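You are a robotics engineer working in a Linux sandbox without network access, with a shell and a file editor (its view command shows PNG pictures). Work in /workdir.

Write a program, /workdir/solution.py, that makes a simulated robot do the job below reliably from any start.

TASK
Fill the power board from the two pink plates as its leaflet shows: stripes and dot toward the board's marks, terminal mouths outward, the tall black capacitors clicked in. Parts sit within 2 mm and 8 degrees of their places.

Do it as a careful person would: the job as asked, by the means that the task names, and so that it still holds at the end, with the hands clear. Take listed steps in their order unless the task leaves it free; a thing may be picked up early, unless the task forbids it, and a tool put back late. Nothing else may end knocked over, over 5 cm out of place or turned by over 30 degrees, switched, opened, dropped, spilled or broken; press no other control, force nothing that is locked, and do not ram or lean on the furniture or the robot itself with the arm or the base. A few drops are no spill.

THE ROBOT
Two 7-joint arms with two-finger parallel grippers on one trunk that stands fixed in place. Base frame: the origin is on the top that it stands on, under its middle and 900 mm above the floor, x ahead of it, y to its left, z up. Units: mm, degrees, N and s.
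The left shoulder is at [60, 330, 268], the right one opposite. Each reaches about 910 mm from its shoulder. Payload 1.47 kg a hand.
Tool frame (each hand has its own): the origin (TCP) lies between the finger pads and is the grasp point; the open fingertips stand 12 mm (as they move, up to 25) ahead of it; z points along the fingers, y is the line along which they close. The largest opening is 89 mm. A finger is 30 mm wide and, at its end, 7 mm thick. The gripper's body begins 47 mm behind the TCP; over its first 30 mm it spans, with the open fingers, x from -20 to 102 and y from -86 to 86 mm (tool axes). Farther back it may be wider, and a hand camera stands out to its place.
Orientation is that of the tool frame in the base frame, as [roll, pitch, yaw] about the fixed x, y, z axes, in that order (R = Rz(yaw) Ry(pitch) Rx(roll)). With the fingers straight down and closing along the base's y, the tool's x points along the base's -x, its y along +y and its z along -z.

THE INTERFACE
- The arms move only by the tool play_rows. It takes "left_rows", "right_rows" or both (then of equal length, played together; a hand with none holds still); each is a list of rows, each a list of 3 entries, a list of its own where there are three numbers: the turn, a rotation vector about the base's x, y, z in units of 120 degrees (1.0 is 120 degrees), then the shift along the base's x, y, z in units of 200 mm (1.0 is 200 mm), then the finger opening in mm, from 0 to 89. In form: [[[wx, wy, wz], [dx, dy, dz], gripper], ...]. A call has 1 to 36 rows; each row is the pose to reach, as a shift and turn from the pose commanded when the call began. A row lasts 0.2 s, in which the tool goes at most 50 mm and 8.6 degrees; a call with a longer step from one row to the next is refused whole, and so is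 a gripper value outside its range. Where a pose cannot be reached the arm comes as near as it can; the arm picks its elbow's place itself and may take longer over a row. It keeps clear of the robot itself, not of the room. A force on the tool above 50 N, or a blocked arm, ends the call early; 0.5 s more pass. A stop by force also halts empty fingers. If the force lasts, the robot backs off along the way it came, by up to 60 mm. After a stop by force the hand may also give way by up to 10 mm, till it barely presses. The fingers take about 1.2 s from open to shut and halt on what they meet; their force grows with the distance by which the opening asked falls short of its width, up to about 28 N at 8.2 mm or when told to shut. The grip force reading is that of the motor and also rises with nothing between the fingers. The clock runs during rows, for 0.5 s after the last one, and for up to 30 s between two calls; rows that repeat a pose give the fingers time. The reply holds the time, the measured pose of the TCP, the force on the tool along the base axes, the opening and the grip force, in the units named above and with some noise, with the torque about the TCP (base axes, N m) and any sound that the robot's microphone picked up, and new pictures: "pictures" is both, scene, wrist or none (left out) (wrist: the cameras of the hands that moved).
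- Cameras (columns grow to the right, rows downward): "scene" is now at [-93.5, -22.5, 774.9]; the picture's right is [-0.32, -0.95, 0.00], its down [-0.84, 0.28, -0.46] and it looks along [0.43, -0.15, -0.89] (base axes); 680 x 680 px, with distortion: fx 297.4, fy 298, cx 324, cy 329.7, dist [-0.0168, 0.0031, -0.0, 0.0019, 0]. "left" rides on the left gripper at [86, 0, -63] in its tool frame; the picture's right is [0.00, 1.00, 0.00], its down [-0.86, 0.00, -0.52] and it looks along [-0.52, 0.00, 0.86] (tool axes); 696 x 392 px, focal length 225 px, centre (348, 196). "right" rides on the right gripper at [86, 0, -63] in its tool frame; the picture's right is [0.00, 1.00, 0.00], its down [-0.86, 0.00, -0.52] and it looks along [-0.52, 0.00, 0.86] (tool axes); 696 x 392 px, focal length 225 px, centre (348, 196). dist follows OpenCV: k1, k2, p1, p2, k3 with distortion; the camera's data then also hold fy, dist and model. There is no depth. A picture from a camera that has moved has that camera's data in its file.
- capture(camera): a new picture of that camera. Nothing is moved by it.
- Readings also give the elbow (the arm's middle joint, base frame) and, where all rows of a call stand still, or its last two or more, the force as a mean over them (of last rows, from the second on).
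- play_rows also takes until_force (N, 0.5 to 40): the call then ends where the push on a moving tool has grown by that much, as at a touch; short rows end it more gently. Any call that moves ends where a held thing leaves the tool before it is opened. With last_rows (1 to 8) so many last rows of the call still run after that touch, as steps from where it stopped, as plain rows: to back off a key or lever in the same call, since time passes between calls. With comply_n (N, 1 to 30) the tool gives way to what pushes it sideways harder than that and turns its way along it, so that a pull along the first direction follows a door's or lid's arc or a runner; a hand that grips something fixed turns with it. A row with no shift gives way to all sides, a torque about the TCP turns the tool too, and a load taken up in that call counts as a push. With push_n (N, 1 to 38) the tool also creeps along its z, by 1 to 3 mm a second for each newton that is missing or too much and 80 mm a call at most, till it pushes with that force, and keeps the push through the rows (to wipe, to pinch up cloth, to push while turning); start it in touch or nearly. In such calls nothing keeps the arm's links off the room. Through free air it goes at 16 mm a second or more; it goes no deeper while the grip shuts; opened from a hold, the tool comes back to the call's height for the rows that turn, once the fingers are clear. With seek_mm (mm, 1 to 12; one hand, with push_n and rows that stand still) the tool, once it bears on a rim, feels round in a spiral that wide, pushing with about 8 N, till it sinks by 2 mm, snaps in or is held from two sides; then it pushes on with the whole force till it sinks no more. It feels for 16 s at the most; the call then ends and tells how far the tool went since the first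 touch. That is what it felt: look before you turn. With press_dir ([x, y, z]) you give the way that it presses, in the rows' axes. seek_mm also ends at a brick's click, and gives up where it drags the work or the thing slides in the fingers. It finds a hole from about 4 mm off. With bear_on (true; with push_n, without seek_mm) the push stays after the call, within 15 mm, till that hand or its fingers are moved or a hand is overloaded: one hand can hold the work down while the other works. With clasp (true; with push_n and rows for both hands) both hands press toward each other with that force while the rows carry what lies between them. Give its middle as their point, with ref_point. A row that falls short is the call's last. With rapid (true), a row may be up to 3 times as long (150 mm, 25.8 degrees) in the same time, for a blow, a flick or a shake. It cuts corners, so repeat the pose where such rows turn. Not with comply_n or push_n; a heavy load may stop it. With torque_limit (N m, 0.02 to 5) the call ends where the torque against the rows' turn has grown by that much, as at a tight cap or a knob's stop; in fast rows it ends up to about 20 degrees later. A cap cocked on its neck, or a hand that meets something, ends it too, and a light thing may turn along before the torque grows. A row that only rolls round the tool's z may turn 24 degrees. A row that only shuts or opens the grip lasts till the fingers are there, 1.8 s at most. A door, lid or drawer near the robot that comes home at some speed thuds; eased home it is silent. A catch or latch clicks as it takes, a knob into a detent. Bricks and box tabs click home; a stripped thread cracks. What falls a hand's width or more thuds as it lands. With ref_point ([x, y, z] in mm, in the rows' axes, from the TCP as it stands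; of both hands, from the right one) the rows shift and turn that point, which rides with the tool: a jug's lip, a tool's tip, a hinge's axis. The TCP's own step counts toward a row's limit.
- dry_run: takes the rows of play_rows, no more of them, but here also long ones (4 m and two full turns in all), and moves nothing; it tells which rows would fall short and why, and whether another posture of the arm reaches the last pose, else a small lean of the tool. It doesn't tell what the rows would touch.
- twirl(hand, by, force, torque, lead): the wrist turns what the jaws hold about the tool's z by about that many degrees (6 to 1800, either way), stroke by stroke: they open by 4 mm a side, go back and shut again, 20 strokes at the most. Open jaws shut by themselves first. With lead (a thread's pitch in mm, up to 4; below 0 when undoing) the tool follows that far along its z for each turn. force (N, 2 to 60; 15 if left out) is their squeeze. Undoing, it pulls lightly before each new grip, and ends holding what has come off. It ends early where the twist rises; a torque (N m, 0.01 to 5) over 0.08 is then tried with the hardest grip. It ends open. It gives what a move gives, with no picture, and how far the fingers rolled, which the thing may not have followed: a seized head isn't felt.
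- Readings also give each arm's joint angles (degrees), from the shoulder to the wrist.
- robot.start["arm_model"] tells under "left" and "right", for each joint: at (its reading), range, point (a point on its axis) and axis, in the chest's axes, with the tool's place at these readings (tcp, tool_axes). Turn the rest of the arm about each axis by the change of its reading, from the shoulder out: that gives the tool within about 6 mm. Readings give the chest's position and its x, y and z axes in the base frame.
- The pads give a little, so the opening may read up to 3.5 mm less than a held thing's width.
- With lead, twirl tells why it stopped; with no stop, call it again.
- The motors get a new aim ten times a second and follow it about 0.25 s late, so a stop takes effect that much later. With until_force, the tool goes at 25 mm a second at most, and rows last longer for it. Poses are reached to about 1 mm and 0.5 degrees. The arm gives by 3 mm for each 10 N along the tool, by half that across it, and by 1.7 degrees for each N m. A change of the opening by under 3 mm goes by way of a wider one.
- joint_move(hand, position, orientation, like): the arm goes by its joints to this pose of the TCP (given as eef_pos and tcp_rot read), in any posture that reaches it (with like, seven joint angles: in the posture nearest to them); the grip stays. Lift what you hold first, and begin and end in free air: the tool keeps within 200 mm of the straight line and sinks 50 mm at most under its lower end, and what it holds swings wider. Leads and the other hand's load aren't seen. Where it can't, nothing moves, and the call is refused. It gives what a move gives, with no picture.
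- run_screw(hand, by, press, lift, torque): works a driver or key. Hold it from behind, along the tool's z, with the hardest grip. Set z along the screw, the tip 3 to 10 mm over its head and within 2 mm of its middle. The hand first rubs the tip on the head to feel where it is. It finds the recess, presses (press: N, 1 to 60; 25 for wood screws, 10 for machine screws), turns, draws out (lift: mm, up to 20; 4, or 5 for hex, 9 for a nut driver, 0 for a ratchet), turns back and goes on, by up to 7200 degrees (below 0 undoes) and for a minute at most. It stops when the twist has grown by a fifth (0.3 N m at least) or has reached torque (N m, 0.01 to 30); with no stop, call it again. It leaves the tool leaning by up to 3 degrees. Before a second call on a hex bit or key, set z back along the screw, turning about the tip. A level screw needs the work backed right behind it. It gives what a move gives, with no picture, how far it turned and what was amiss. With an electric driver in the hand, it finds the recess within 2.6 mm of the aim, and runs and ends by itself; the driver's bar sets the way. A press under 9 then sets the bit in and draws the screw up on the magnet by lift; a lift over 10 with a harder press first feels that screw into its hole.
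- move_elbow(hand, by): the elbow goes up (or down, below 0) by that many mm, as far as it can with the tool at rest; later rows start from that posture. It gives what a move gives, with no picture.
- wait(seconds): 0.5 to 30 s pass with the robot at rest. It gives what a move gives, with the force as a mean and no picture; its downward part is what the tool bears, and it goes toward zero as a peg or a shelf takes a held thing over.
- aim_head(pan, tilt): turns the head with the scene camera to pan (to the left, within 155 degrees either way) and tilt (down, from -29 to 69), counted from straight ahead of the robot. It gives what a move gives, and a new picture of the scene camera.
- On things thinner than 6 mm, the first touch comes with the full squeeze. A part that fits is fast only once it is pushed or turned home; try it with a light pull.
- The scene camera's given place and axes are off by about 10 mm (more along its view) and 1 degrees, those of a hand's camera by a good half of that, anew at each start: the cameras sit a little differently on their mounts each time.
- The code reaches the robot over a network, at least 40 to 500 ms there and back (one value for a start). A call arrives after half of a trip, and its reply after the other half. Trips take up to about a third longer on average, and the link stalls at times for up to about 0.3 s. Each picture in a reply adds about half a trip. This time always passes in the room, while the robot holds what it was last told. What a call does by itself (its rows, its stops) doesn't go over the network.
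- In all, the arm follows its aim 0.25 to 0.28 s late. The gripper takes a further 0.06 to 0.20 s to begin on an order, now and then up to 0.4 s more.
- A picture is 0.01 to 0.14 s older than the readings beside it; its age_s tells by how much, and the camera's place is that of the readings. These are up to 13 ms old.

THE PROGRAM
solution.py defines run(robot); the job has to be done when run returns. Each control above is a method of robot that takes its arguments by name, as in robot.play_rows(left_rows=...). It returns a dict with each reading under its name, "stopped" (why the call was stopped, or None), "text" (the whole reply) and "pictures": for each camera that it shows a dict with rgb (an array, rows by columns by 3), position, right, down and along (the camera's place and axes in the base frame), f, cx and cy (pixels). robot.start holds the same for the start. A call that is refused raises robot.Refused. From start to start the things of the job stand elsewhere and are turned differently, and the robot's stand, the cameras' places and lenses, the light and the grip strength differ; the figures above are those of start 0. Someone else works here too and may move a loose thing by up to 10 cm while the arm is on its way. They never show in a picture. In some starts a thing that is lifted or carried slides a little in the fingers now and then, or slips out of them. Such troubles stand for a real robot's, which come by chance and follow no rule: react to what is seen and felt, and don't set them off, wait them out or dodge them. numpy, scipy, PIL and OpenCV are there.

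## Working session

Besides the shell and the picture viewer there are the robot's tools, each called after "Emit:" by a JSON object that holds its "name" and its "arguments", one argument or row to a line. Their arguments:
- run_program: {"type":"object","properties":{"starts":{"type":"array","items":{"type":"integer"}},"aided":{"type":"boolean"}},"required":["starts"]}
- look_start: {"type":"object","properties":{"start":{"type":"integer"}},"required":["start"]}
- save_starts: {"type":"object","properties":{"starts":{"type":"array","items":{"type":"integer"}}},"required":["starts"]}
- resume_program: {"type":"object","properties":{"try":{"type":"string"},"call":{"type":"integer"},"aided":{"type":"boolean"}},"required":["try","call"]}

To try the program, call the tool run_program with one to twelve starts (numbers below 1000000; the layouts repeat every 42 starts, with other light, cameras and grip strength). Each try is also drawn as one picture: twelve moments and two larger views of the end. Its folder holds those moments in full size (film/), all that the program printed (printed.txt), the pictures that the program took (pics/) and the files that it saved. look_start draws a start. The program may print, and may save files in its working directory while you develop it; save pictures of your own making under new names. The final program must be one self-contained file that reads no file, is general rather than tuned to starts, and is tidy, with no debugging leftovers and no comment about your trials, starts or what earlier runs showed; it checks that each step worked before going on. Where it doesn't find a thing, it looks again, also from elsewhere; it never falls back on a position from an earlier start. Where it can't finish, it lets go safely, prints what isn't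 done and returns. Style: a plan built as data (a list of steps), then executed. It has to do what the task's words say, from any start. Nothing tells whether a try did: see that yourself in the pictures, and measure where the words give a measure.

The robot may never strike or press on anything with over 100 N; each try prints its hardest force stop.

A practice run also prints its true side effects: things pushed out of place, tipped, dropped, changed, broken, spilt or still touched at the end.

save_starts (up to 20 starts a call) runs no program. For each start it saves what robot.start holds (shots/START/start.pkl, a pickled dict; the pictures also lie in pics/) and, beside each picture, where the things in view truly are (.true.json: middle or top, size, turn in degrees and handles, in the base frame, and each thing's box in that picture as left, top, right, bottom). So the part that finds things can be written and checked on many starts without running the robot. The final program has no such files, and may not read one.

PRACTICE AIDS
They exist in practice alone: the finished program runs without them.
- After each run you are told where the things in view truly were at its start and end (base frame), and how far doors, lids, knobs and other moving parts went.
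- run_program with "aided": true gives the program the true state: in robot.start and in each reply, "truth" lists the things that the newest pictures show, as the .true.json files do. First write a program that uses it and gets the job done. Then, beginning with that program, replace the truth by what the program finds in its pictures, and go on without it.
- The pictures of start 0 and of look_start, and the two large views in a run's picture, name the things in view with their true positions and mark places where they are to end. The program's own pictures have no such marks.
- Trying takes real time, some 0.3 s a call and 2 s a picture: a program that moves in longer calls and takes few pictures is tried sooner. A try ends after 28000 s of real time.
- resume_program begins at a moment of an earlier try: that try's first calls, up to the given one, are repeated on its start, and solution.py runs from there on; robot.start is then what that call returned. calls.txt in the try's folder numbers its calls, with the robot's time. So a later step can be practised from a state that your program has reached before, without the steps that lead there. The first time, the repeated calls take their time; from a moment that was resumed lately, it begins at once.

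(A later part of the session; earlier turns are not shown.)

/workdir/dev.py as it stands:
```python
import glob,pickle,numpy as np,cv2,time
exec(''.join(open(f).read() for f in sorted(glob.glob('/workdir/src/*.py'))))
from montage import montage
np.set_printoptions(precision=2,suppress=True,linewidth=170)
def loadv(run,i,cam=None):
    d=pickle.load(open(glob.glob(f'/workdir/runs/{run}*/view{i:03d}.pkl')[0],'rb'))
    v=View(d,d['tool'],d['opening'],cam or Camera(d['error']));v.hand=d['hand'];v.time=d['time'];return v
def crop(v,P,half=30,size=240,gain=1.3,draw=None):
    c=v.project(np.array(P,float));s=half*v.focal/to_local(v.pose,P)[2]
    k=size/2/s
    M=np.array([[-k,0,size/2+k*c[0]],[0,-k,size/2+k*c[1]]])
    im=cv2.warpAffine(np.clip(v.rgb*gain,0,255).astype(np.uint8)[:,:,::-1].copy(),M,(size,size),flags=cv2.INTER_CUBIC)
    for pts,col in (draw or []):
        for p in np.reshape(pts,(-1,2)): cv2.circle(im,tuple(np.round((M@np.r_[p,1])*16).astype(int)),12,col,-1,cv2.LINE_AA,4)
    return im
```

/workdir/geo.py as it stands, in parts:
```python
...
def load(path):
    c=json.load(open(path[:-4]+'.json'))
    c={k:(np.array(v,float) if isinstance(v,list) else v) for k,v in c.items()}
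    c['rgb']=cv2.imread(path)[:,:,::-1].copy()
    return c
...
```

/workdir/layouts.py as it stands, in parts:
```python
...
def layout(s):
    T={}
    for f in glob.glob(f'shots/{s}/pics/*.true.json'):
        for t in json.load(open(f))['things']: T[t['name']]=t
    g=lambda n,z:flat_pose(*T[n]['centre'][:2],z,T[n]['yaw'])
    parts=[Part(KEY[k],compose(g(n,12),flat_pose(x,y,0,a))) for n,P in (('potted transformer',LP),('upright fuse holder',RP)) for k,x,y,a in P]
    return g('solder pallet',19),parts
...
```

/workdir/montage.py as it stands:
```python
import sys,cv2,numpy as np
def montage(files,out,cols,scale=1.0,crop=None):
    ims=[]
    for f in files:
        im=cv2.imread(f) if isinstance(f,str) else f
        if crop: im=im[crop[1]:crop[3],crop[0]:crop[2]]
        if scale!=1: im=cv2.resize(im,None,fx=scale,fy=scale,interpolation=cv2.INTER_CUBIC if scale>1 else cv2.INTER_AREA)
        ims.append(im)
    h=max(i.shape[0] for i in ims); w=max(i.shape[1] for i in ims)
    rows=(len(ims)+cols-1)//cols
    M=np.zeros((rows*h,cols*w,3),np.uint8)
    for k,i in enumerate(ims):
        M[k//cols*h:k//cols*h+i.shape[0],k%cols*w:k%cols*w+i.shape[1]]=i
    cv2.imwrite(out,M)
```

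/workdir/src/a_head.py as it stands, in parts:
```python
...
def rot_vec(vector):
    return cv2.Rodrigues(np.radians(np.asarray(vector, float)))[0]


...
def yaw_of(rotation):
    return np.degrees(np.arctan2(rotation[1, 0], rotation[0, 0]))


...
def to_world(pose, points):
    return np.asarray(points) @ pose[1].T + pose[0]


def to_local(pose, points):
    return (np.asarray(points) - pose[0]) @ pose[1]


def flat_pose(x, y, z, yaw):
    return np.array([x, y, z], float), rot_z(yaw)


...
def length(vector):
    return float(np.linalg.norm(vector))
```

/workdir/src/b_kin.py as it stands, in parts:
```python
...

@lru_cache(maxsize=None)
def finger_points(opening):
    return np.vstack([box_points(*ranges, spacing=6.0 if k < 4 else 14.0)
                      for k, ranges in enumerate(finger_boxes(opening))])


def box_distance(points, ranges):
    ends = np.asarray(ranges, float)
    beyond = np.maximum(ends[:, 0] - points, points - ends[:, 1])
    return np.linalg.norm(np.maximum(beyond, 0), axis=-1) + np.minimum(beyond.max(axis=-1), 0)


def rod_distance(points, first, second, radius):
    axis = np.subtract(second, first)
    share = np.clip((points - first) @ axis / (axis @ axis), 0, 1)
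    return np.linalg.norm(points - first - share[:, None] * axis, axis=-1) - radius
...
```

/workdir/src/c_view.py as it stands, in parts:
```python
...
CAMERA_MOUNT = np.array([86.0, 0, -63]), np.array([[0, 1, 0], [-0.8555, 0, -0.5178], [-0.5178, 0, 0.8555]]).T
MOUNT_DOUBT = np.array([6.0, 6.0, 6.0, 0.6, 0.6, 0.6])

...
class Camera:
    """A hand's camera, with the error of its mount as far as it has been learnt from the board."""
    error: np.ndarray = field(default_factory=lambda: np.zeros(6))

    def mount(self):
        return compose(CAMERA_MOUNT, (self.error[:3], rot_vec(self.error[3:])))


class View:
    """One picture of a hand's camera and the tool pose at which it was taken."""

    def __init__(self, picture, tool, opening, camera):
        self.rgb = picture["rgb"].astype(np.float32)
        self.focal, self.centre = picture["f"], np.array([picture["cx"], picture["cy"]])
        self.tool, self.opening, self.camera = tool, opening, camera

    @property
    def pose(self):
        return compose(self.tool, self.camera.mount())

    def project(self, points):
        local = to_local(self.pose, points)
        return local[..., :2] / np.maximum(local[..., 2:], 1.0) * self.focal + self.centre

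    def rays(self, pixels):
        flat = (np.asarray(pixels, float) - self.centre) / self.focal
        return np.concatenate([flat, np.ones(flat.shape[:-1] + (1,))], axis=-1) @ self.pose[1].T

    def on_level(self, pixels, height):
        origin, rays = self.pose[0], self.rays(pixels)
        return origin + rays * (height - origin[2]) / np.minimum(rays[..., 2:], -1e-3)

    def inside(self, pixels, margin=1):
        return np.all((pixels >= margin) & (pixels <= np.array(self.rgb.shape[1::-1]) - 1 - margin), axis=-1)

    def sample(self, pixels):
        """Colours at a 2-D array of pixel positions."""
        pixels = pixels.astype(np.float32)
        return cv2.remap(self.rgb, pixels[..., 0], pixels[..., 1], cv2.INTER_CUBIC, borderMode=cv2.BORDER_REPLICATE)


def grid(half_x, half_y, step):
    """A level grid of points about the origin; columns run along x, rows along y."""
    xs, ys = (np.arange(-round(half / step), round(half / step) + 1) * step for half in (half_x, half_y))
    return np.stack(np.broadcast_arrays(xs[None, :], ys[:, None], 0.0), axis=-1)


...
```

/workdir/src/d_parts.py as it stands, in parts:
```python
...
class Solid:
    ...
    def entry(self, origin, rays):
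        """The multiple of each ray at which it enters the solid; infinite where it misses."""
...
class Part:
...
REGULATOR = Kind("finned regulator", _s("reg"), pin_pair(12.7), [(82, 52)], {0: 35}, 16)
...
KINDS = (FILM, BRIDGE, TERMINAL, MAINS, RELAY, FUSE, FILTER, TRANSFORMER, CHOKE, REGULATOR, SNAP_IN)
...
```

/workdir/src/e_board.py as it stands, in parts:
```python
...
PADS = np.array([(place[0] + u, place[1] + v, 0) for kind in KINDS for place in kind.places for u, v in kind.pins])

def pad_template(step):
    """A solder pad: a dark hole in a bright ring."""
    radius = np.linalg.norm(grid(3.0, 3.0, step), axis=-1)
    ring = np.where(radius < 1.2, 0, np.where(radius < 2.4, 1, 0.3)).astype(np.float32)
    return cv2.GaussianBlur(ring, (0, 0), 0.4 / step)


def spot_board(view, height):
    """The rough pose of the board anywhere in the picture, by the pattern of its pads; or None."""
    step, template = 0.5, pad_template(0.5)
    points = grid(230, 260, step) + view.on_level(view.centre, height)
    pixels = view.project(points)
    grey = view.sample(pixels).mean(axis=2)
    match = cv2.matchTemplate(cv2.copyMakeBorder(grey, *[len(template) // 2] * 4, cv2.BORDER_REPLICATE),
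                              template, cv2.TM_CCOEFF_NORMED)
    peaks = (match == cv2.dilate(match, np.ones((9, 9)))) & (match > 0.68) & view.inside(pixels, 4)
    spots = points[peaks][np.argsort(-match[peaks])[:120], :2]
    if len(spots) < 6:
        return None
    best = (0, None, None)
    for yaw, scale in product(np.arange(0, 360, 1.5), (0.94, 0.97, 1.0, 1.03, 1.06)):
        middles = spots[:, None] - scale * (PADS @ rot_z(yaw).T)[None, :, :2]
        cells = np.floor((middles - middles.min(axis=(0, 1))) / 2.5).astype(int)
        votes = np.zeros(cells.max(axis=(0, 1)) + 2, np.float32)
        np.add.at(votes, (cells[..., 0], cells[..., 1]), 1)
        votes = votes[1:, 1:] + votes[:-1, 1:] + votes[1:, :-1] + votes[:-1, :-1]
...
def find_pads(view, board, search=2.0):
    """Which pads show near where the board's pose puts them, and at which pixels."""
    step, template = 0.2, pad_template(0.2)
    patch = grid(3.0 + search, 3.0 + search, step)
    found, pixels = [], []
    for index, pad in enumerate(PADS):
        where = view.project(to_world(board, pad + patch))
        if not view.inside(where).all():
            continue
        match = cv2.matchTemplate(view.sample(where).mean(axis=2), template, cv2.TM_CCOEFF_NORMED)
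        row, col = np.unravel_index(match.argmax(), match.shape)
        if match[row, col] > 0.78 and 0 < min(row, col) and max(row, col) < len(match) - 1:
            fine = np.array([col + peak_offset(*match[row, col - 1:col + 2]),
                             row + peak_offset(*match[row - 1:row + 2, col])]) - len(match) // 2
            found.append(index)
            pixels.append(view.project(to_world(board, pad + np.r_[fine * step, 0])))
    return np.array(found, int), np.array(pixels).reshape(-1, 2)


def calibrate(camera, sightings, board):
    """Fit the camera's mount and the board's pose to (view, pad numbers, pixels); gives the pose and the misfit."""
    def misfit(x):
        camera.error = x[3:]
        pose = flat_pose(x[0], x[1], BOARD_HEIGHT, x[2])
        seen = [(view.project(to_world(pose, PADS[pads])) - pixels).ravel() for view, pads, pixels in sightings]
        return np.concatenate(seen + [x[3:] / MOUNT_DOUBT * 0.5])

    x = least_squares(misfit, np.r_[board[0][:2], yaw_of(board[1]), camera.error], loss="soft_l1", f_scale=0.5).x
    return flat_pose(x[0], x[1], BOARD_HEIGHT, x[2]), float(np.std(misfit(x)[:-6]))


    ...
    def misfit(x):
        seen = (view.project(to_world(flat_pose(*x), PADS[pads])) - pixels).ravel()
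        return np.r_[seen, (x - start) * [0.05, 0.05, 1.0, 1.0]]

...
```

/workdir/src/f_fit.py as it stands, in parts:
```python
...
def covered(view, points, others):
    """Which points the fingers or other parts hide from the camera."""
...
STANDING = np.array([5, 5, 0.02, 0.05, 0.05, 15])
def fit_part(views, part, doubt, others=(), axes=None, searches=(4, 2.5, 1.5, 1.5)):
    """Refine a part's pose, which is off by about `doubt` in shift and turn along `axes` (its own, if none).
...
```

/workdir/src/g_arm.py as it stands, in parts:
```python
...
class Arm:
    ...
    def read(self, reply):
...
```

View /workdir/v/a.png

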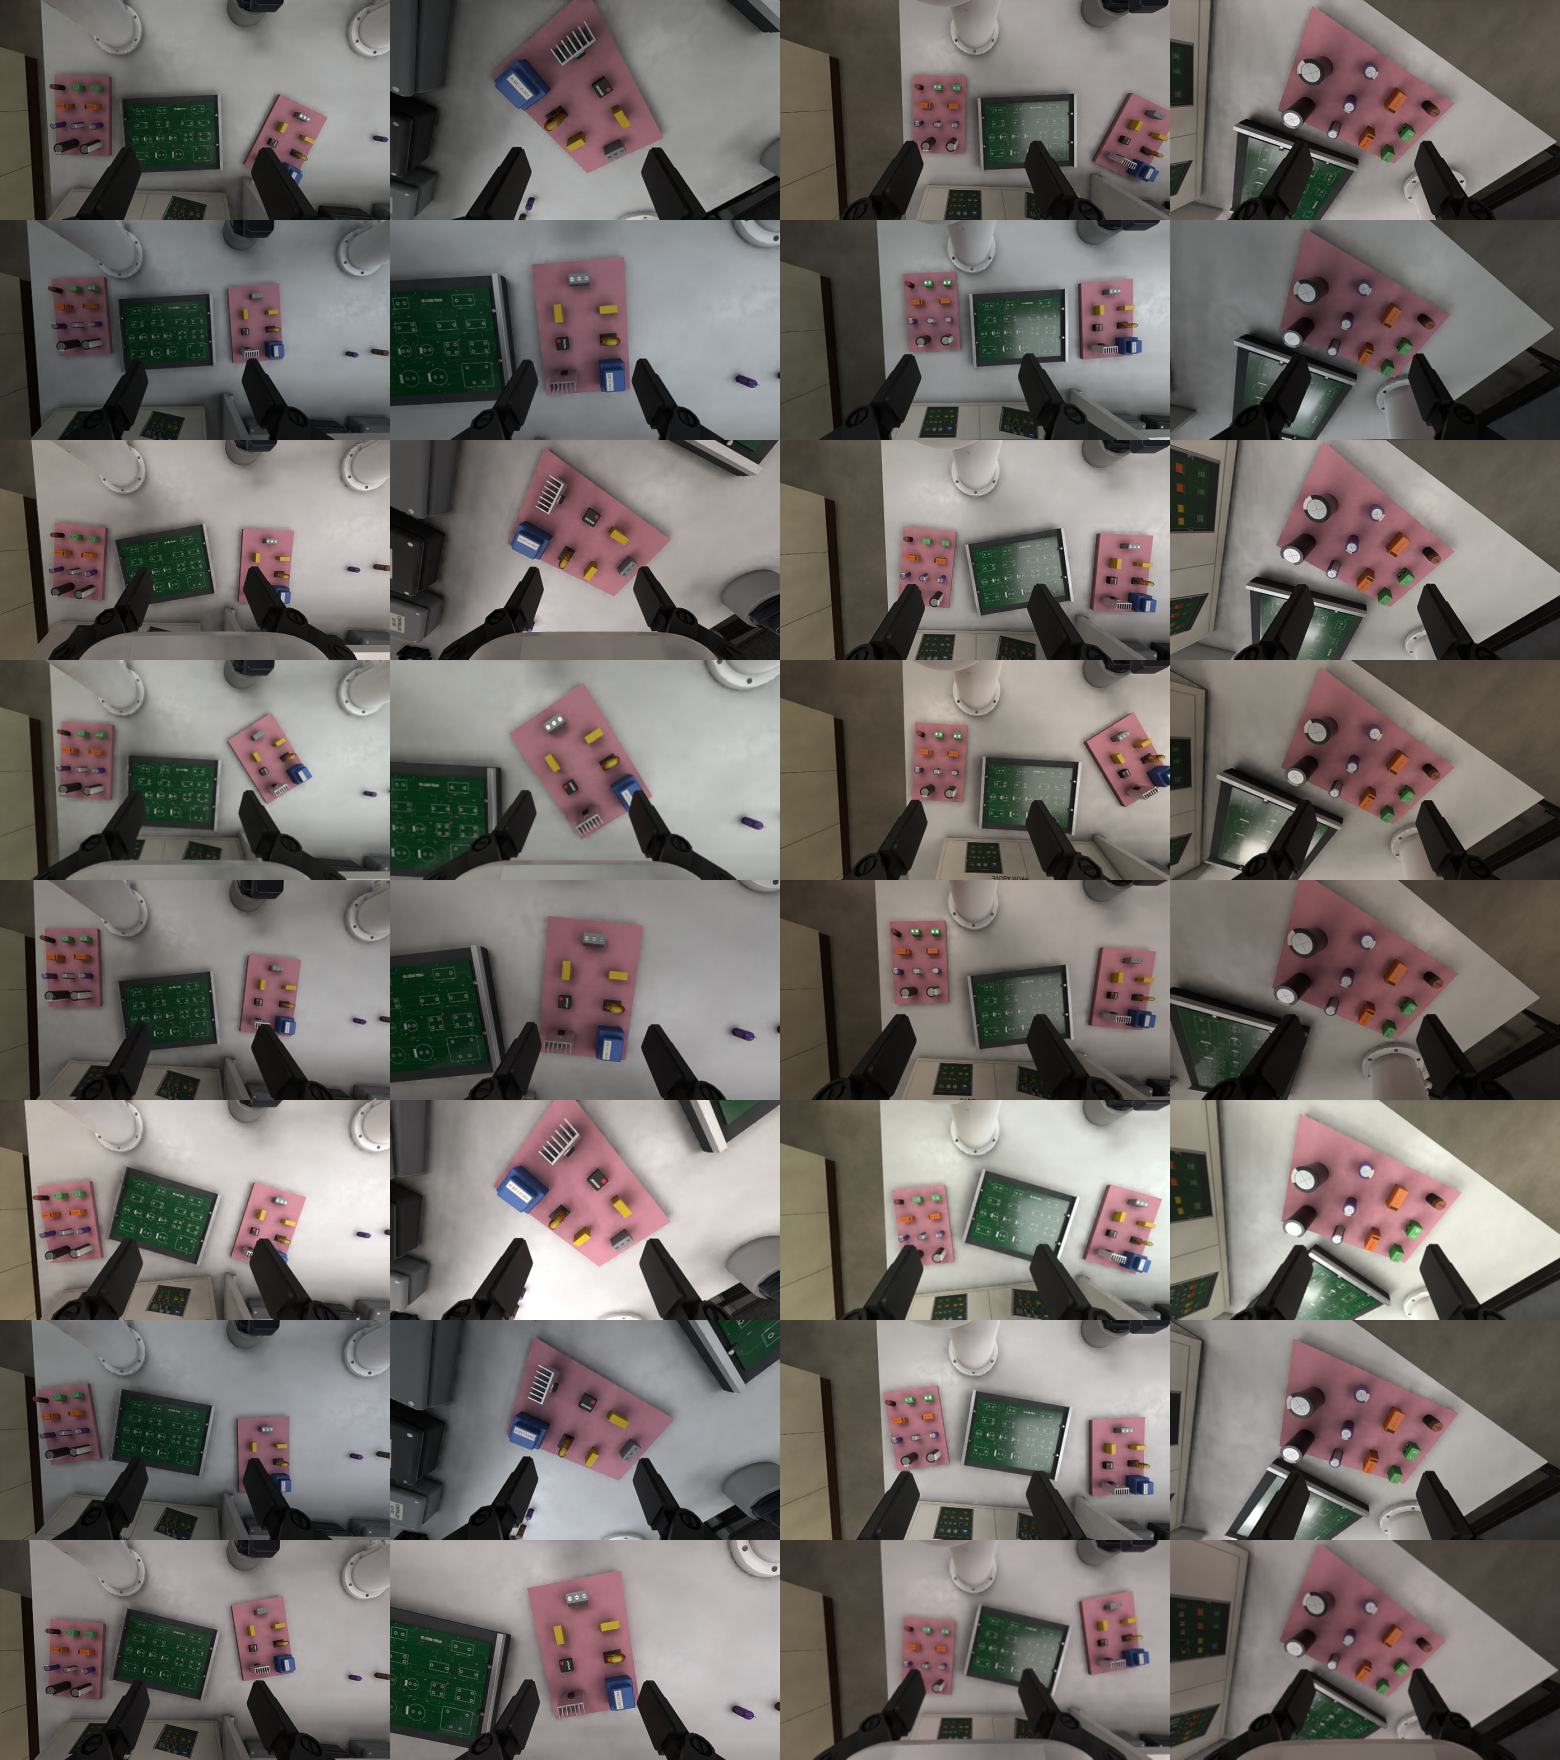

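```bash
cd /workdir && export OMP_NUM_THREADS=1 OPENBLAS_NUM_THREADS=1 && cat > prep011.py <<'E'
from layouts import *
D={}
for s in (14,24,30,33,12,23,7,40):
    board,parts=layout(s);run='011_start%d'%s
    for hand,o,P in (('left',0,parts[:7]),('right',9,parts[7:])):
        cam=Camera();S=[]
        for i in range(o+1,o+5):
            v=loadv(run,i,cam);b=spot_board(v,19)
            if b is None: print('no board',s,i);continue
            S.append((v,*find_pads(v,b)))
        b,m=calibrate(cam,S,b);print(s,hand,[len(x[1]) for x in S],b[0]-board[0],'%.2f'%(yaw_of(b[1])-yaw_of(board[1])),cam.error,'%.2f'%m,end=' ')
        V=[loadv(run,i,cam) for i in range(o+5,o+9)];Q=[]
        for p in P:
            p.pose,q=fit_part(V,p,STANDING,[x for x in P if x is not p]);Q.append(q)
        print('minq %.2f'%min(Q))
        D[s,hand]=(cam.error,[(p.kind.name,p.pose) for p in P],b)
pickle.dump(D,open('prep011.pkl','wb'))
E
time python prep011.py
```

```text
14 left [40, 42, 41, 42] [-0.45 -0.29  0.  ] -0.11 [-1.5  -3.   11.34 -0.05  0.09 -0.35] 0.14 minq 0.71
14 right [41, 40, 41, 42] [-0.25 -0.34  0.  ] 0.69 [ 0.13 -1.13  2.52 -0.22  0.36 -0.77] 0.11 minq 0.44
24 left [41, 42, 42, 42] [-0.29 -0.09  0.  ] -2.79 [ 3.21 -0.97 -6.72  0.4  -0.75  2.84] 0.34 minq 0.59
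24 right [42, 41, 41, 42] [-0.29  0.    0.  ] 0.36 [ 3.65  2.38 -2.01 -0.74  0.77 -0.15] 0.17 minq 0.54
30 left [42, 42, 41, 41] [ 0.22 -0.05  0.  ] -0.27 [ -2.78   8.   -11.38  -0.3   -0.13   0.12] 0.15 minq 0.83
30 right [42, 41, 42, 42] [0.14 0.08 0.  ] 0.25 [-1.59 -3.11  3.96  0.02  0.3  -0.38] 0.16 minq 0.81
33 left [20, 39, 31, 34] [-0.38 -0.42  0.  ] 0.94 [ 1.89  6.97 -8.75  0.68  0.21 -0.92] 0.22 minq 0.82
33 right [42, 42, 42, 42] [-0.16 -0.53  0.  ] 0.12 [ 0.27 -1.22 -0.66 -0.12 -0.56 -0.14] 0.10 minq 0.71
12 left [42, 42, 42, 41] [0.23 0.7  0.  ] 0.68 [-6.69 -1.41  0.27  0.89  0.07 -1.59] 0.25 minq 0.82
12 right [41, 42, 40, 40] [0.36 0.34 0.  ] 0.04 [ 1.97  5.06 12.12 -0.8   0.63 -0.05] 0.14 minq 0.49
23 left [42, 42, 41, 42] [-0.04  0.24  0.  ] 0.25 [-0.22  1.42  8.62 -0.66 -0.36  0.07] 0.24 minq 0.83
23 right [41, 39, 36, 40] [0.14 0.31 0.  ] 1.61 [-1.5  -1.57  7.65  0.34  0.22 -0.54] 0.15 minq 0.40
7 left [42, 42, 42, 42] [-0.17  0.02  0.  ] -0.69 [ 0.68 -0.2  -4.8  -0.22 -0.59  0.11] 0.30 minq 0.86
7 right [41, 42, 42, 41] [-0.38 -0.3   0.  ] 0.01 [ 1.47 -6.88  8.1  -0.1   0.42  0.2 ] 0.20 minq 0.86
40 left [42, 41, 42, 42] [ 0.32 -0.21  0.  ] 0.56 [-4.72 -0.9  -2.26  0.25  0.48 -0.88] 0.26 minq 0.88
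no board 40 10
40 right [22, 20, 13] [ 0.28 -0.44  0.  ] 0.82 [ 0.69  5.63 -8.35 -0.61  0.94 -0.16] 0.16 minq 0.73
real	0m36.252s
user	0m35.905s
sys	0m0.995s
```

```bash
cd /workdir && export OMP_NUM_THREADS=1 OPENBLAS_NUM_THREADS=1 && cat > t_a.py <<'E'
from layouts import *
D=pickle.load(open('prep011.pkl','rb'))
ims=[]
for s,hand,o in ((40,'right',9),(33,'left',0),(24,'left',0),(23,'right',9)):
    e,P,b=D[s,hand]
    for i in (1,2,3,4): ims.append(crop(loadv('011_start%d'%s,o+i,Camera(e)),to_world(b,[10,-10,0]),60,380,gain=1.5))
montage(ims,'v/a.png',4)
# lens test
for (s,hand),(e,P,b) in D.items():
    o=0 if hand=='left' else 9
    cam=Camera(e.copy());V=[loadv('011_start%d'%s,o+i,cam) for i in range(1,5)];S=[(v,*find_pads(v,b)) for v in V]
    f0=V[0].focal;c0=V[0].centre.copy();out=[]
    for mode in ('base','f','k','c'):
        def mis(x):
            cam.error=x[3:9];r=[]
            for v,p,px in S:
                q=(v.project(to_world(flat_pose(x[0],x[1],19,x[2]),PADS[p]))-c0)/f0
                if mode!='base': q=q*(1+x[9]/100)
                if mode in'kc': q=q*(1+x[10]/100*(q**2).sum(1,keepdims=True))
                r.append((q*f0+c0+(x[11:13] if mode=='c' else 0)-px).ravel())
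            return np.concatenate(r+[x[3:9]/MOUNT_DOUBT*.5,x[9:]*.01])
        F=least_squares(mis,np.r_[b[0][:2],yaw_of(b[1]),e,0,0,0,0],loss='soft_l1',f_scale=.5)
        out.append('%s %.3f %s'%(mode,F.fun[:-10].std(),np.round(F.x[9:] if mode=='c' else F.x[9:11],2) if mode!='base' else ''))
    print(s,hand,round(f0,1),c0,*out)
E
python t_a.py
```

```text
14 left 224.6 [348. 196.] base 0.138  f 0.138 [0.07 0.  ] k 0.137 [ 0.04 -0.13] c 0.132 [-0.41 -0.07 -0.32 -0.92]
14 right 224.6 [348. 196.] base 0.114  f 0.113 [-0.12  0.  ] k 0.113 [-0.11  0.03] c 0.107 [ 0.02  0.04 -0.87  0.27]
24 left 224.6 [348. 196.] base 0.340  f 0.326 [1.03 0.  ] k 0.326 [1.04 0.01] c 0.326 [ 0.55  0.05  0.45 -1.  ]
24 right 224.6 [348. 196.] base 0.174  f 0.162 [0.59 0.  ] k 0.162 [ 0.59 -0.01] c 0.158 [ 0.15  0.22 -0.72 -1.08]
30 left 224.6 [348. 196.] base 0.152  f 0.138 [-0.7  0. ] k 0.137 [-0.61  0.21] c 0.131 [-0.21  0.   -0.24  1.02]
30 right 224.6 [348. 196.] base 0.162  f 0.139 [0.85 0.  ] k 0.139 [ 0.84 -0.04] c 0.121 [-0.01  0.07 -0.79 -1.66]
33 left 224.6 [348. 196.] base 0.223  f 0.223 [-0.07  0.  ] k 0.223 [0.01 0.18] c 0.215 [ 0.86 -0.05 -0.23  1.84]
33 right 224.6 [348. 196.] base 0.098  f 0.095 [0.24 0.  ] k 0.095 [ 0.24 -0.01] c 0.090 [-0.18  0.06 -0.18 -0.88]
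12 left 224.6 [348. 196.] base 0.245  f 0.245 [0.06 0.  ] k 0.245 [0.07 0.07] c 0.243 [ 0.66 -0.06 -0.38  1.23]
12 right 224.6 [348. 196.] base 0.142  f 0.121 [-0.64  0.  ] k 0.121 [-0.66 -0.04] c 0.119 [-0.56 -0.01 -0.45  0.24]
23 left 224.6 [348. 196.] base 0.242  f 0.229 [0.69 0.  ] k 0.229 [ 0.68 -0.02] c 0.227 [ 0.48  0.02 -0.31 -0.49]
23 right 224.6 [348. 196.] base 0.153  f 0.152 [-0.12  0.  ] k 0.152 [-0.1   0.06] c 0.144 [-0.12  0.01 -1.06 -0.15]
7 left 224.6 [348. 196.] base 0.303  f 0.299 [0.44 0.  ] k 0.299 [ 0.4  -0.12] c 0.293 [-0.59  0.13  0.34 -2.15]
7 right 224.6 [348. 196.] base 0.200  f 0.185 [-0.77  0.  ] k 0.185 [-0.75  0.11] c 0.181 [-0.2   0.1  -0.41  1.12]
40 left 224.6 [348. 196.] base 0.257  f 0.257 [-0.03  0.  ] k 0.256 [-0.1  -0.32] c 0.248 [-0.94 -0.27 -0.99 -1.8 ]
40 right 224.6 [348. 196.] base 0.158  f 0.143 [0.84 0.  ] k 0.143 [ 0.77 -0.11] c 0.138 [ 0.11  0.19 -1.34 -1.65]
```

View /workdir/v/a.png

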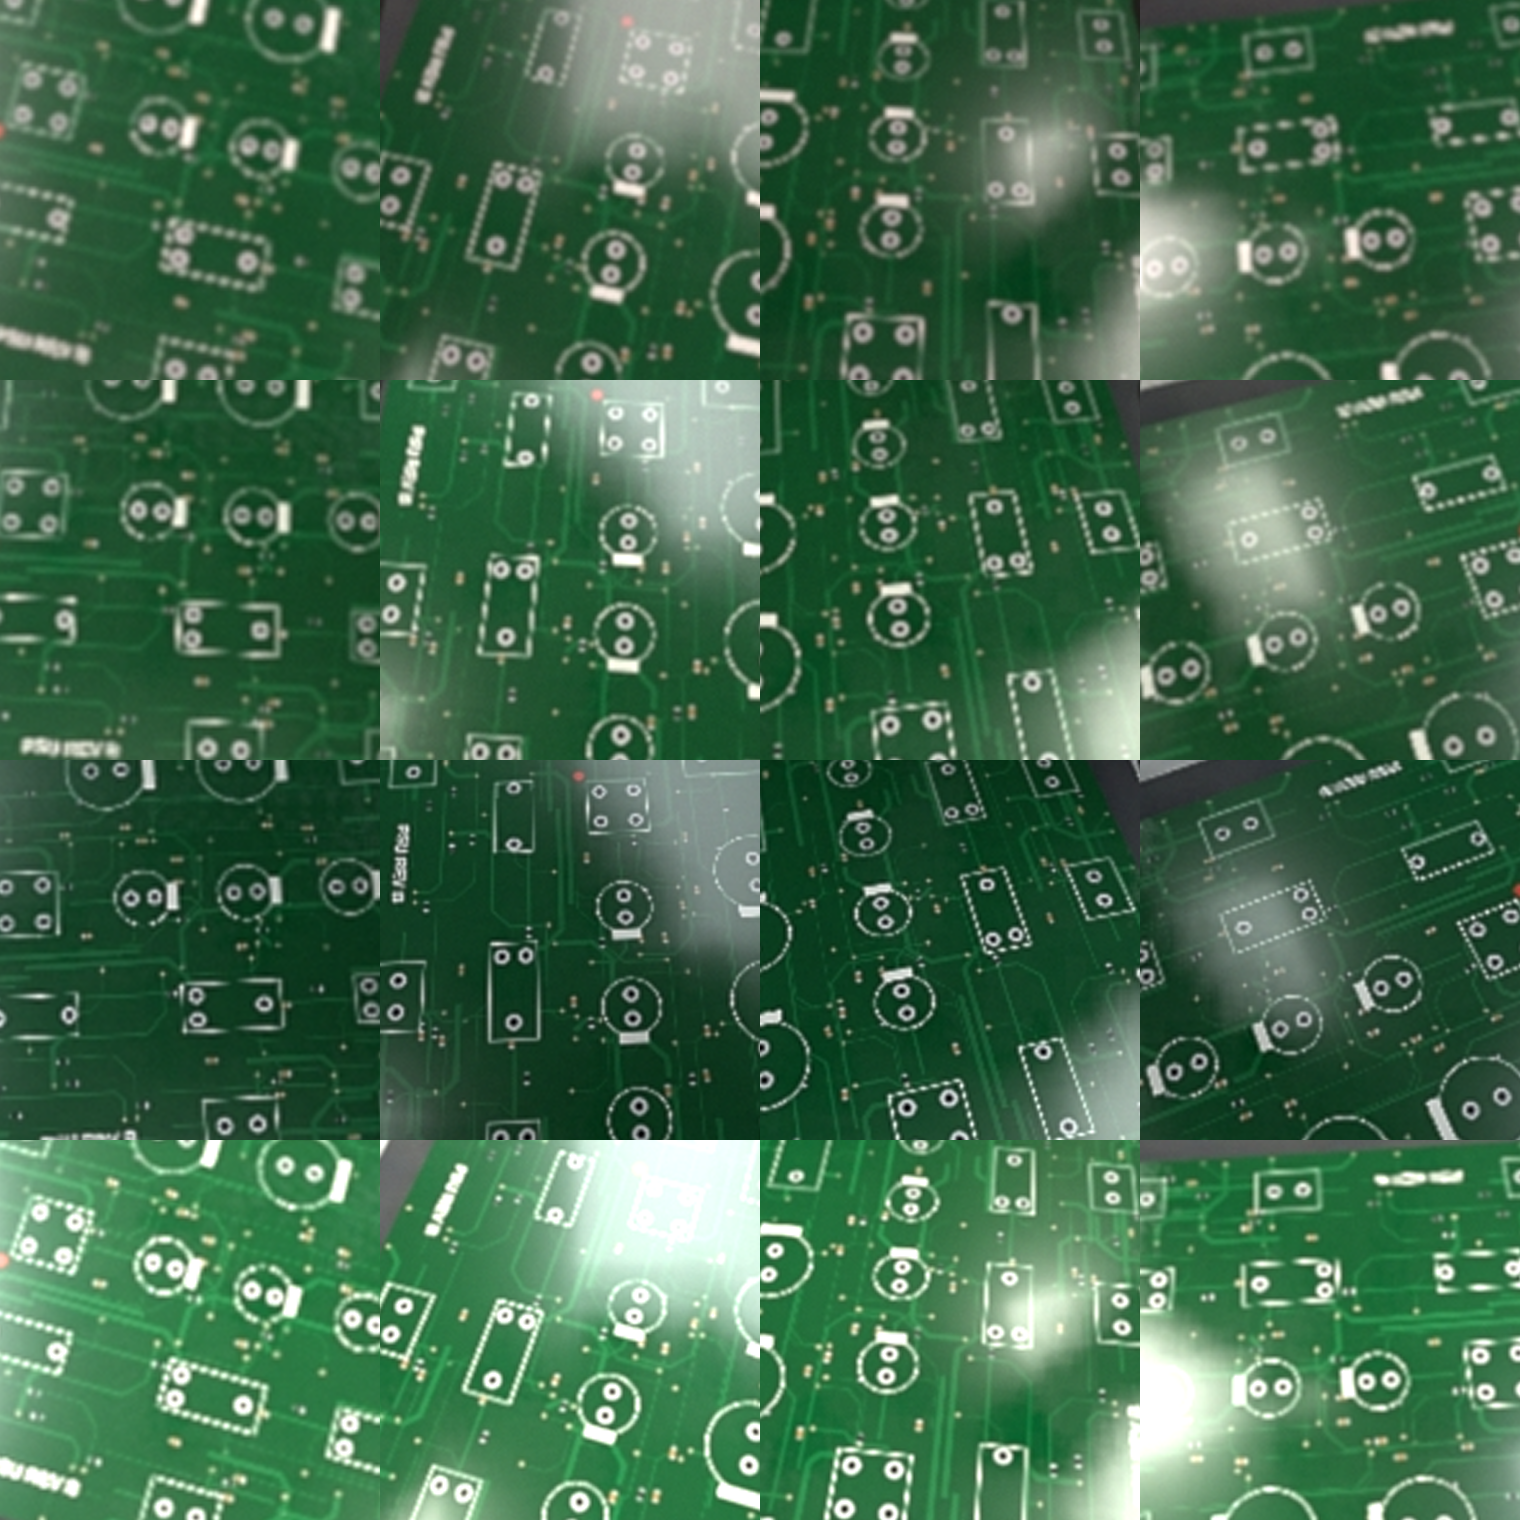

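```bash
cd /workdir && export OMP_NUM_THREADS=1 OPENBLAS_NUM_THREADS=1 && python - <<'E'
s=open('src/c_view.py').read()
s=s.replace("MOUNT_DOUBT = np.array([6.0, 6.0, 6.0, 0.6, 0.6, 0.6])","CAMERA_DOUBT = np.array([6.0, 6.0, 6.0, 0.6, 0.6, 0.6, 0.7])")
s=s.replace('''    """A hand's camera, with the error of its mount as far as it has been learnt from the board."""
    error: np.ndarray = field(default_factory=lambda: np.zeros(6))''','''    """A hand's camera and its errors as learnt from the board: the mount's shift and turn, per cent of focal length."""
    error: np.ndarray = field(default_factory=lambda: np.zeros(7))''').replace("rot_vec(self.error[3:])","rot_vec(self.error[3:6])")
s=s.replace('''self.focal, self.centre = picture["f"], np''','''self.given_focal, self.centre = picture["f"], np''')
s=s.replace('''    def project(self''','''    @property
    def focal(self):
        return self.given_focal * (1 + self.camera.error[6] / 100)

    def project(self''')
open('src/c_view.py','w').write(s)
s=open('src/e_board.py').read()
s=s.replace("MOUNT_DOUBT","CAMERA_DOUBT").replace("misfit(x)[:-6]","misfit(x)[:-7]")
old=s[s.index("def pad_template"):s.index("def spot_board")]
s=s.replace(old,'''@lru_cache(maxsize=None)
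def pad_templates(step):
    """A solder pad, a dark hole in a bright ring, as cameras of different sharpness show it."""
    radius = np.linalg.norm(grid(6.0, 6.0, step), axis=-1)
    ring = np.where(radius < 1.2, 0, np.where(radius < 2.4, 1, 0.15)).astype(np.float32)
    cut = round(3.0 / step)
    return [cv2.GaussianBlur(ring, (0, 0), blur / step)[cut:-cut, cut:-cut] for blur in (0.4, 0.65, 0.85)]


def pad_likeness(view, pixels, step):
    grey = view.sample(pixels).mean(axis=2)
    return np.max([cv2.matchTemplate(grey, template, cv2.TM_CCOEFF_NORMED) for template in pad_templates(step)], axis=0)


''')
s=s.replace('''    step, template = 0.5, pad_template(0.5)
    points = grid(230, 260, step) + view.on_level(view.centre, height)
    pixels = view.project(points)
    grey = view.sample(pixels).mean(axis=2)
    match = cv2.matchTemplate(cv2.copyMakeBorder(grey, *[len(template) // 2] * 4, cv2.BORDER_REPLICATE),
                              template, cv2.TM_CCOEFF_NORMED)
    peaks = (match == cv2.dilate(match, np.ones((9, 9)))) & (match > 0.68) & view.inside(pixels, 4)
    spots = points[peaks][np.argsort(-match[peaks])[:120], :2]
''','''    points = grid(230, 260, 0.5) + view.on_level(view.centre, height)
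    match, points = pad_likeness(view, view.project(points), 0.5), points[6:-6, 6:-6]
    peaks = (match == cv2.dilate(match, np.ones((9, 9)))) & (match > 0.7) & view.inside(view.project(points), 4)
    spots = points[peaks][np.argsort(-match[peaks])[:100], :2]
''')
s=s.replace("    step, template = 0.2, pad_template(0.2)\n","    step = 0.2\n").replace("match = cv2.matchTemplate(view.sample(where).mean(axis=2), template, cv2.TM_CCOEFF_NORMED)","match = pad_likeness(view, where, step)").replace("> 0.78 and","> 0.8 and")
open('src/e_board.py','w').write(s)
s=open('dev.py').read().replace("cam or Camera(d['error'])","cam or Camera(np.r_[d['error'],0][:7])");open('dev.py','w').write(s)
E
cat > src/f_find.py <<'E'
# ---------------------------------------------------------------- recognising parts by their colours

DIRECTIONS = np.array([(np.sqrt(1 - z * z) * np.cos(2.39996 * k), np.sqrt(1 - z * z) * np.sin(2.39996 * k), z)
                       for k, z in enumerate(np.linspace(1, -1, 200))])


@lru_cache(maxsize=None)
def skin(kind, spacing):
    """Points all over a part and on the ground round it, their colours, and from which DIRECTIONS each one shows."""
    points, colours = [], []
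    for solid in kind.solids:
        low, high = solid.corners.min(axis=0), solid.corners.max(axis=0)
        cloud = np.random.default_rng(0).uniform(low, high, (int(np.prod(high - low + 2) * 3), 3))
        depth = solid.offsets - cloud @ solid.normals.T
        face = depth.argmin(axis=1)
        found = (cloud + solid.normals[face] * (depth.min(axis=1)[:, None] + 0.03))[depth.min(axis=1) > 0]
        points += list(found)
        colours += [solid.colour] * len(found)
    foot = kind.solids[0].corners[kind.solids[0].corners[:, 2] < 0.1] if kind is not REGULATOR else None
    return points
E
rm src/f_find.py; time python prep011.py
```

```text
14 left [40, 41, 40, 41] [-0.45 -0.29  0.  ] -0.11 [-1.49 -3.02 11.25 -0.05  0.09 -0.35  0.06] 0.14 minq 0.71
14 right [41, 40, 39, 42] [-0.25 -0.35  0.  ] 0.69 [ 0.14 -1.12  2.66 -0.21  0.35 -0.77 -0.09] 0.11 minq 0.44
24 left [41, 42, 41, 42] [-0.27 -0.06  0.  ] -2.69 [ 3.2  -1.08 -8.34  0.35 -0.75  2.74  0.91] 0.33 minq 0.59
24 right [42, 41, 40, 42] [-0.28  0.02  0.  ] 0.39 [ 3.64  2.28 -2.93 -0.77  0.77 -0.18  0.54] 0.16 minq 0.55
30 left [42, 42, 39, 41] [ 0.22 -0.07  0.  ] -0.31 [ -2.74   8.08 -10.3   -0.27  -0.14   0.16  -0.6 ] 0.14 minq 0.83
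30 right [41, 41, 39, 41] [0.14 0.1  0.  ] 0.29 [-1.64 -3.25  2.71 -0.03  0.31 -0.42  0.75] 0.14 minq 0.81
33 left [41, 42, 42, 42] [-0.35 -0.44  0.  ] 1.22 [ 1.67  7.15 -8.77  0.74  0.3  -1.2   0.03] 0.25 minq 0.82
33 right [42, 42, 40, 42] [-0.16 -0.52  0.  ] 0.16 [ 0.24 -1.25 -1.04 -0.13 -0.55 -0.18  0.23] 0.10 minq 0.58
12 left [42, 42, 41, 41] [0.23 0.7  0.  ] 0.69 [-6.69 -1.43  0.17  0.89  0.07 -1.6   0.06] 0.25 minq 0.82
12 right [41, 42, 38, 41] [0.35 0.33 0.  ] 0.07 [ 1.96  5.17 13.02 -0.76  0.64 -0.08 -0.57] 0.12 minq 0.44
23 left [41, 41, 40, 42] [-0.04  0.27  0.  ] 0.38 [-0.32  1.28  7.68 -0.71 -0.32 -0.06  0.6 ] 0.23 minq 0.82
23 right [42, 41, 41, 41] [0.14 0.31 0.  ] 1.59 [-1.5  -1.57  7.79  0.34  0.22 -0.53 -0.08] 0.15 minq 0.36
7 left [42, 42, 41, 42] [-0.16  0.04  0.  ] -0.64 [ 0.63 -0.24 -5.44 -0.24 -0.57  0.06  0.36] 0.30 minq 0.86
7 right [41, 42, 42, 41] [-0.38 -0.32  0.  ] -0.09 [ 1.55 -6.76  9.21 -0.06  0.4   0.29 -0.68] 0.18 minq 0.86
40 left [40, 40, 40, 42] [ 0.32 -0.21  0.  ] 0.55 [-4.66 -0.92 -2.18  0.25  0.46 -0.87 -0.04] 0.26 minq 0.88
40 right [42, 41, 41, 41] [ 0.32 -0.43  0.  ] 0.61 [ 1.43  6.11 -8.47 -0.46  0.74 -0.06  0.12] 0.19 minq 0.75
real	0m48.235s
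user	0m47.542s
sys	0m1.344s
```

```bash
cd /workdir && export OMP_NUM_THREADS=1 OPENBLAS_NUM_THREADS=1 && cat > t_col.py <<'E'
from layouts import *
import collections
D=pickle.load(open('prep011.pkl','rb'));NK={k.name:k for k in KINDS}
def pinkmask(rgb):
    r,g,b=np.moveaxis(rgb+1,-1,0);return (r>1.3*g)&(r<2.1*g)&(b>0.98*g)&(b<0.88*r)&(r>50)
C=collections.defaultdict(list);PK=[]
for (s,hand),(e,P,b) in D.items():
    o=0 if hand=='left' else 9;parts=[Part(NK[n],p) for n,p in P]
    for i in range(5,9):
        v=loadv('011_start%d'%s,o+i,Camera(e));m=pinkmask(v.rgb);pk=np.median(v.rgb[m],0);PK.append(np.r_[pk,m.mean()])
        N=v.rgb*(np.array([160,100,115])/pk)
        C['pink'].append(N[m][::200])
        for p in parts:
            c=v.project(p.pose[0]+Z*15).astype(int);g=np.mgrid[-50:51,-50:51].reshape(2,-1).T+c
            eye=to_local(p.pose,v.pose[0]);rays=v.rays(g)@p.pose[1]
            d=np.array([so.entry(eye,rays) for so in p.kind.solids]);k=d.argmin(0);ok=np.isfinite(d.min(0))
            names=sorted({so.colour for so in p.kind.solids});lab=np.where(ok,np.array([names.index(so.colour) for so in p.kind.solids])[k]+1,0).reshape(101,101).astype(np.uint8)
            pure=(cv2.erode(lab,np.ones((3,3)))==cv2.dilate(lab,np.ones((3,3)))).ravel()|(p.kind is REGULATOR)
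            ok&=pure&v.inside(g)
            if not ok.any(): continue
            W=v.pose[0]+v.rays(g[ok])*d.min(0)[ok][:,None];ok[ok]=~covered(v,W,[q for q in parts if q is not p])
            for j,n in enumerate(names):
                sel=ok&(lab.ravel()==j+1);C[n+':'+p.kind.name.split()[0][:6]+p.kind.name.split()[-1][:4]].append(N[g[sel,1],g[sel,0]])
PK=np.array(PK);print(PK[::4]);
for k in sorted(C):
    x=np.vstack(C[k])
    if not len(x): print(k,'none');continue
    L=np.log(x+15);f=np.c_[L[:,0]-L[:,1],L[:,2]-L[:,1],L.mean(1)]
    print('%-20s'%k,len(x),np.median(x,0),*[np.percentile(f[:,j],[5,50,95]) for j in range(3)])
E
python t_col.py
```

```text
[[114.    78.    86.     0.14]
 [120.    78.    84.     0.12]
 [122.    84.    96.     0.11]
 [117.    79.    88.     0.11]
 [144.    93.   101.     0.11]
 [156.   103.   111.     0.12]
 [147.   100.   108.     0.11]
 [141.    90.    92.     0.12]
 [126.    83.    91.     0.12]
 [138.    88.    91.     0.13]
 [183.   123.   134.     0.14]
 [201.   139.   146.     0.13]
 [131.    90.   103.     0.11]
 [162.   108.   117.     0.13]
 [152.    99.   110.     0.12]
 [135.    86.    94.     0.11]]
black:bridgerect     11437 [49.43 44.19 46.  ] [0.04 0.09 0.3 ] [0.   0.04 0.09] [3.51 4.12 4.23]
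black:finnedregu     4309 [31.75 23.08 25.56] [0.07 0.24 0.4 ] [0.02 0.07 0.13] [3.29 3.73 4.48]
black:mainsterm none
black:outputrela     2070 [69.12 51.16 48.86] [0.09 0.24 0.49] [-0.21 -0.04  0.03] [4.13 4.25 4.44]
black:outputterm     159 [22.07 13.98 11.5 ] [0.02 0.19 0.4 ] [-0.38 -0.09  0.06] [3.15 3.4  4.17]
black:ringchok       5407 [37.99 32.58 34.33] [0.05 0.1  0.34] [-0.01  0.04  0.1 ] [3.36 3.91 4.23]
black:snap-icapa     65452 [39.51 25.32 29.36] [0.05 0.34 0.44] [0.03 0.1  0.15] [3.38 3.83 4.8 ]
black:uprighhold     4475 [30.67 19.54 21.47] [0.2  0.29 0.46] [0.   0.06 0.11] [3.37 3.65 3.93]
blue:pottedtran      86178 [ 45.89  61.72 105.64] [-0.33 -0.2   0.07] [0.36 0.45 0.51] [3.8  4.41 4.83]
bright:finnedregu    14400 [160.   143.33 151.2 ] [0.05 0.09 0.23] [0.03 0.05 0.08] [4.4  5.11 5.53]
brown:uprighhold     5904 [137.14  83.51  69.51] [0.38 0.44 0.63] [-0.29 -0.15 -0.09] [4.04 4.69 4.78]
copper:ringchok      4534 [87.27 43.82 18.88] [0.32 0.54 0.81] [-1.   -0.56 -0.26] [3.54 4.07 4.67]
green:outputterm     28811 [ 87.17 140.7   88.02] [-0.49 -0.36 -0.05] [-0.52 -0.42 -0.27] [3.97 4.78 4.99]
grey:bridgerect      325 [168.74 154.44 157.37] [0.06 0.08 0.1 ] [-0.    0.01  0.03] [4.75 5.17 5.35]
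grey:mainsterm       22965 [119.22 110.84 117.53] [0.03 0.08 0.24] [0.04 0.05 0.08] [4.22 4.87 5.02]
metal:filtercapa     12878 [178.88 167.46 176.  ] [0.04 0.06 0.09] [0.03 0.05 0.08] [4.96 5.24 5.5 ]
metal:mainsterm      1488 [154.1  144.28 153.08] [0.03 0.05 0.08] [0.02 0.05 0.07] [4.46 5.11 5.58]
metal:outputterm     1864 [185.4  178.26 186.81] [-0.02  0.04  0.07] [-0.01  0.05  0.08] [4.64 5.29 5.71]
metal:snap-icapa     31565 [153.38 142.45 148.87] [0.04 0.06 0.09] [0.02 0.04 0.08] [4.6  5.1  5.59]
mirror:finnedregu    48664 [95.74 66.19 75.47] [0.07 0.3  0.38] [0.04 0.1  0.13] [3.98 4.54 4.87]
orange:outputrela    40723 [198.1  100.    52.05] [0.51 0.64 0.8 ] [-0.64 -0.45 -0.24] [4.02 4.78 4.99]
pink                 11005 [160. 100. 115.] [0.37 0.42 0.44] [0.1  0.12 0.14] [4.57 4.93 5.09]
purple:filtercapa    14295 [67.58 37.89 75.85] [0.25 0.45 0.52] [0.31 0.51 0.69] [3.88 4.29 4.66]
red:bridgerect       397 [173.97  54.65  54.71] [0.86 1.01 1.11] [-0.03 -0.    0.02] [4.44 4.58 4.65]
white:filtercapa     5967 [120.    96.51  98.29] [0.08 0.2  0.28] [-0.01  0.02  0.05] [4.22 4.78 5.36]
white:pottedtran     11317 [192.23 175.82 176.57] [0.06 0.08 0.11] [-0.02  0.    0.04] [4.91 5.28 5.42]
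white:snap-icapa     4706 [185.04 168.82 170.  ] [0.06 0.08 0.27] [-0.01  0.01  0.06] [4.85 5.24 5.37]
yellow:filmcapa      36143 [187.21 145.1   45.49] [0.21 0.24 0.37] [-1.08 -0.88 -0.58] [4.2  4.83 5.04]
yellow:ringchok      7399 [157.47 123.19  48.46] [0.18 0.21 0.45] [-0.97 -0.75 -0.55] [4.08 4.74 4.98]
```

```bash
cd /workdir && export OMP_NUM_THREADS=1 OPENBLAS_NUM_THREADS=1 && cat > t_a.py <<'E'
from layouts import *
D=pickle.load(open('prep011.pkl','rb'));NK={k.name:k for k in KINDS}
R=[]
for (s,hand),(e,P,b) in D.items():
    o=0 if hand=='left' else 9
    for i in range(0,9):
        v=loadv('011_start%d'%s,o+i,Camera(e))
        for n,p in P:
            if 'terminal' not in n: continue
            eye=to_local(p,v.pose[0]);q=-eye[1]/length(eye)**2*225
            if not v.inside(v.project(p[0]),25) or covered(v,p[0][None]+Z*8,[])[0]: continue
            g=grid(18,12,.1)[::-1];W=to_world(p,np.stack([g[...,0],g[...,1]*0-6.75,g[...,1]+9],-1))
            im=np.clip(v.sample(v.project(W))*200/np.percentile(v.rgb,90),0,255).astype(np.uint8)[:,:,::-1].copy()
            for z in (0,5,10,15): cv2.line(im,(0,210-z*10),(15,210-z*10),(0,0,255),1)
            for u in (-10,-5,0,5,10): cv2.line(im,(180+u*10,230),(180+u*10,240),(0,0,255),1)
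            R.append((n,q,im))
ims=[]
for n in ('mains terminal','output terminal'): ims+=[r[2] for r in sorted([r for r in R if r[0]==n],key=lambda r:-r[1])[:8]];print(sorted([round(r[1],2) for r in R if r[0]==n])[::-1][:8])
montage(ims,'v/a.png',4)
E
python t_a.py
```

```text
[np.float64(0.07), np.float64(0.05), np.float64(0.04), np.float64(0.03), np.float64(-0.01), np.float64(-0.04), np.float64(-0.05), np.float64(-0.07)]
[np.float64(0.64), np.float64(0.63), np.float64(0.62), np.float64(0.61), np.float64(0.61), np.float64(0.59), np.float64(0.58), np.float64(0.58)]
```

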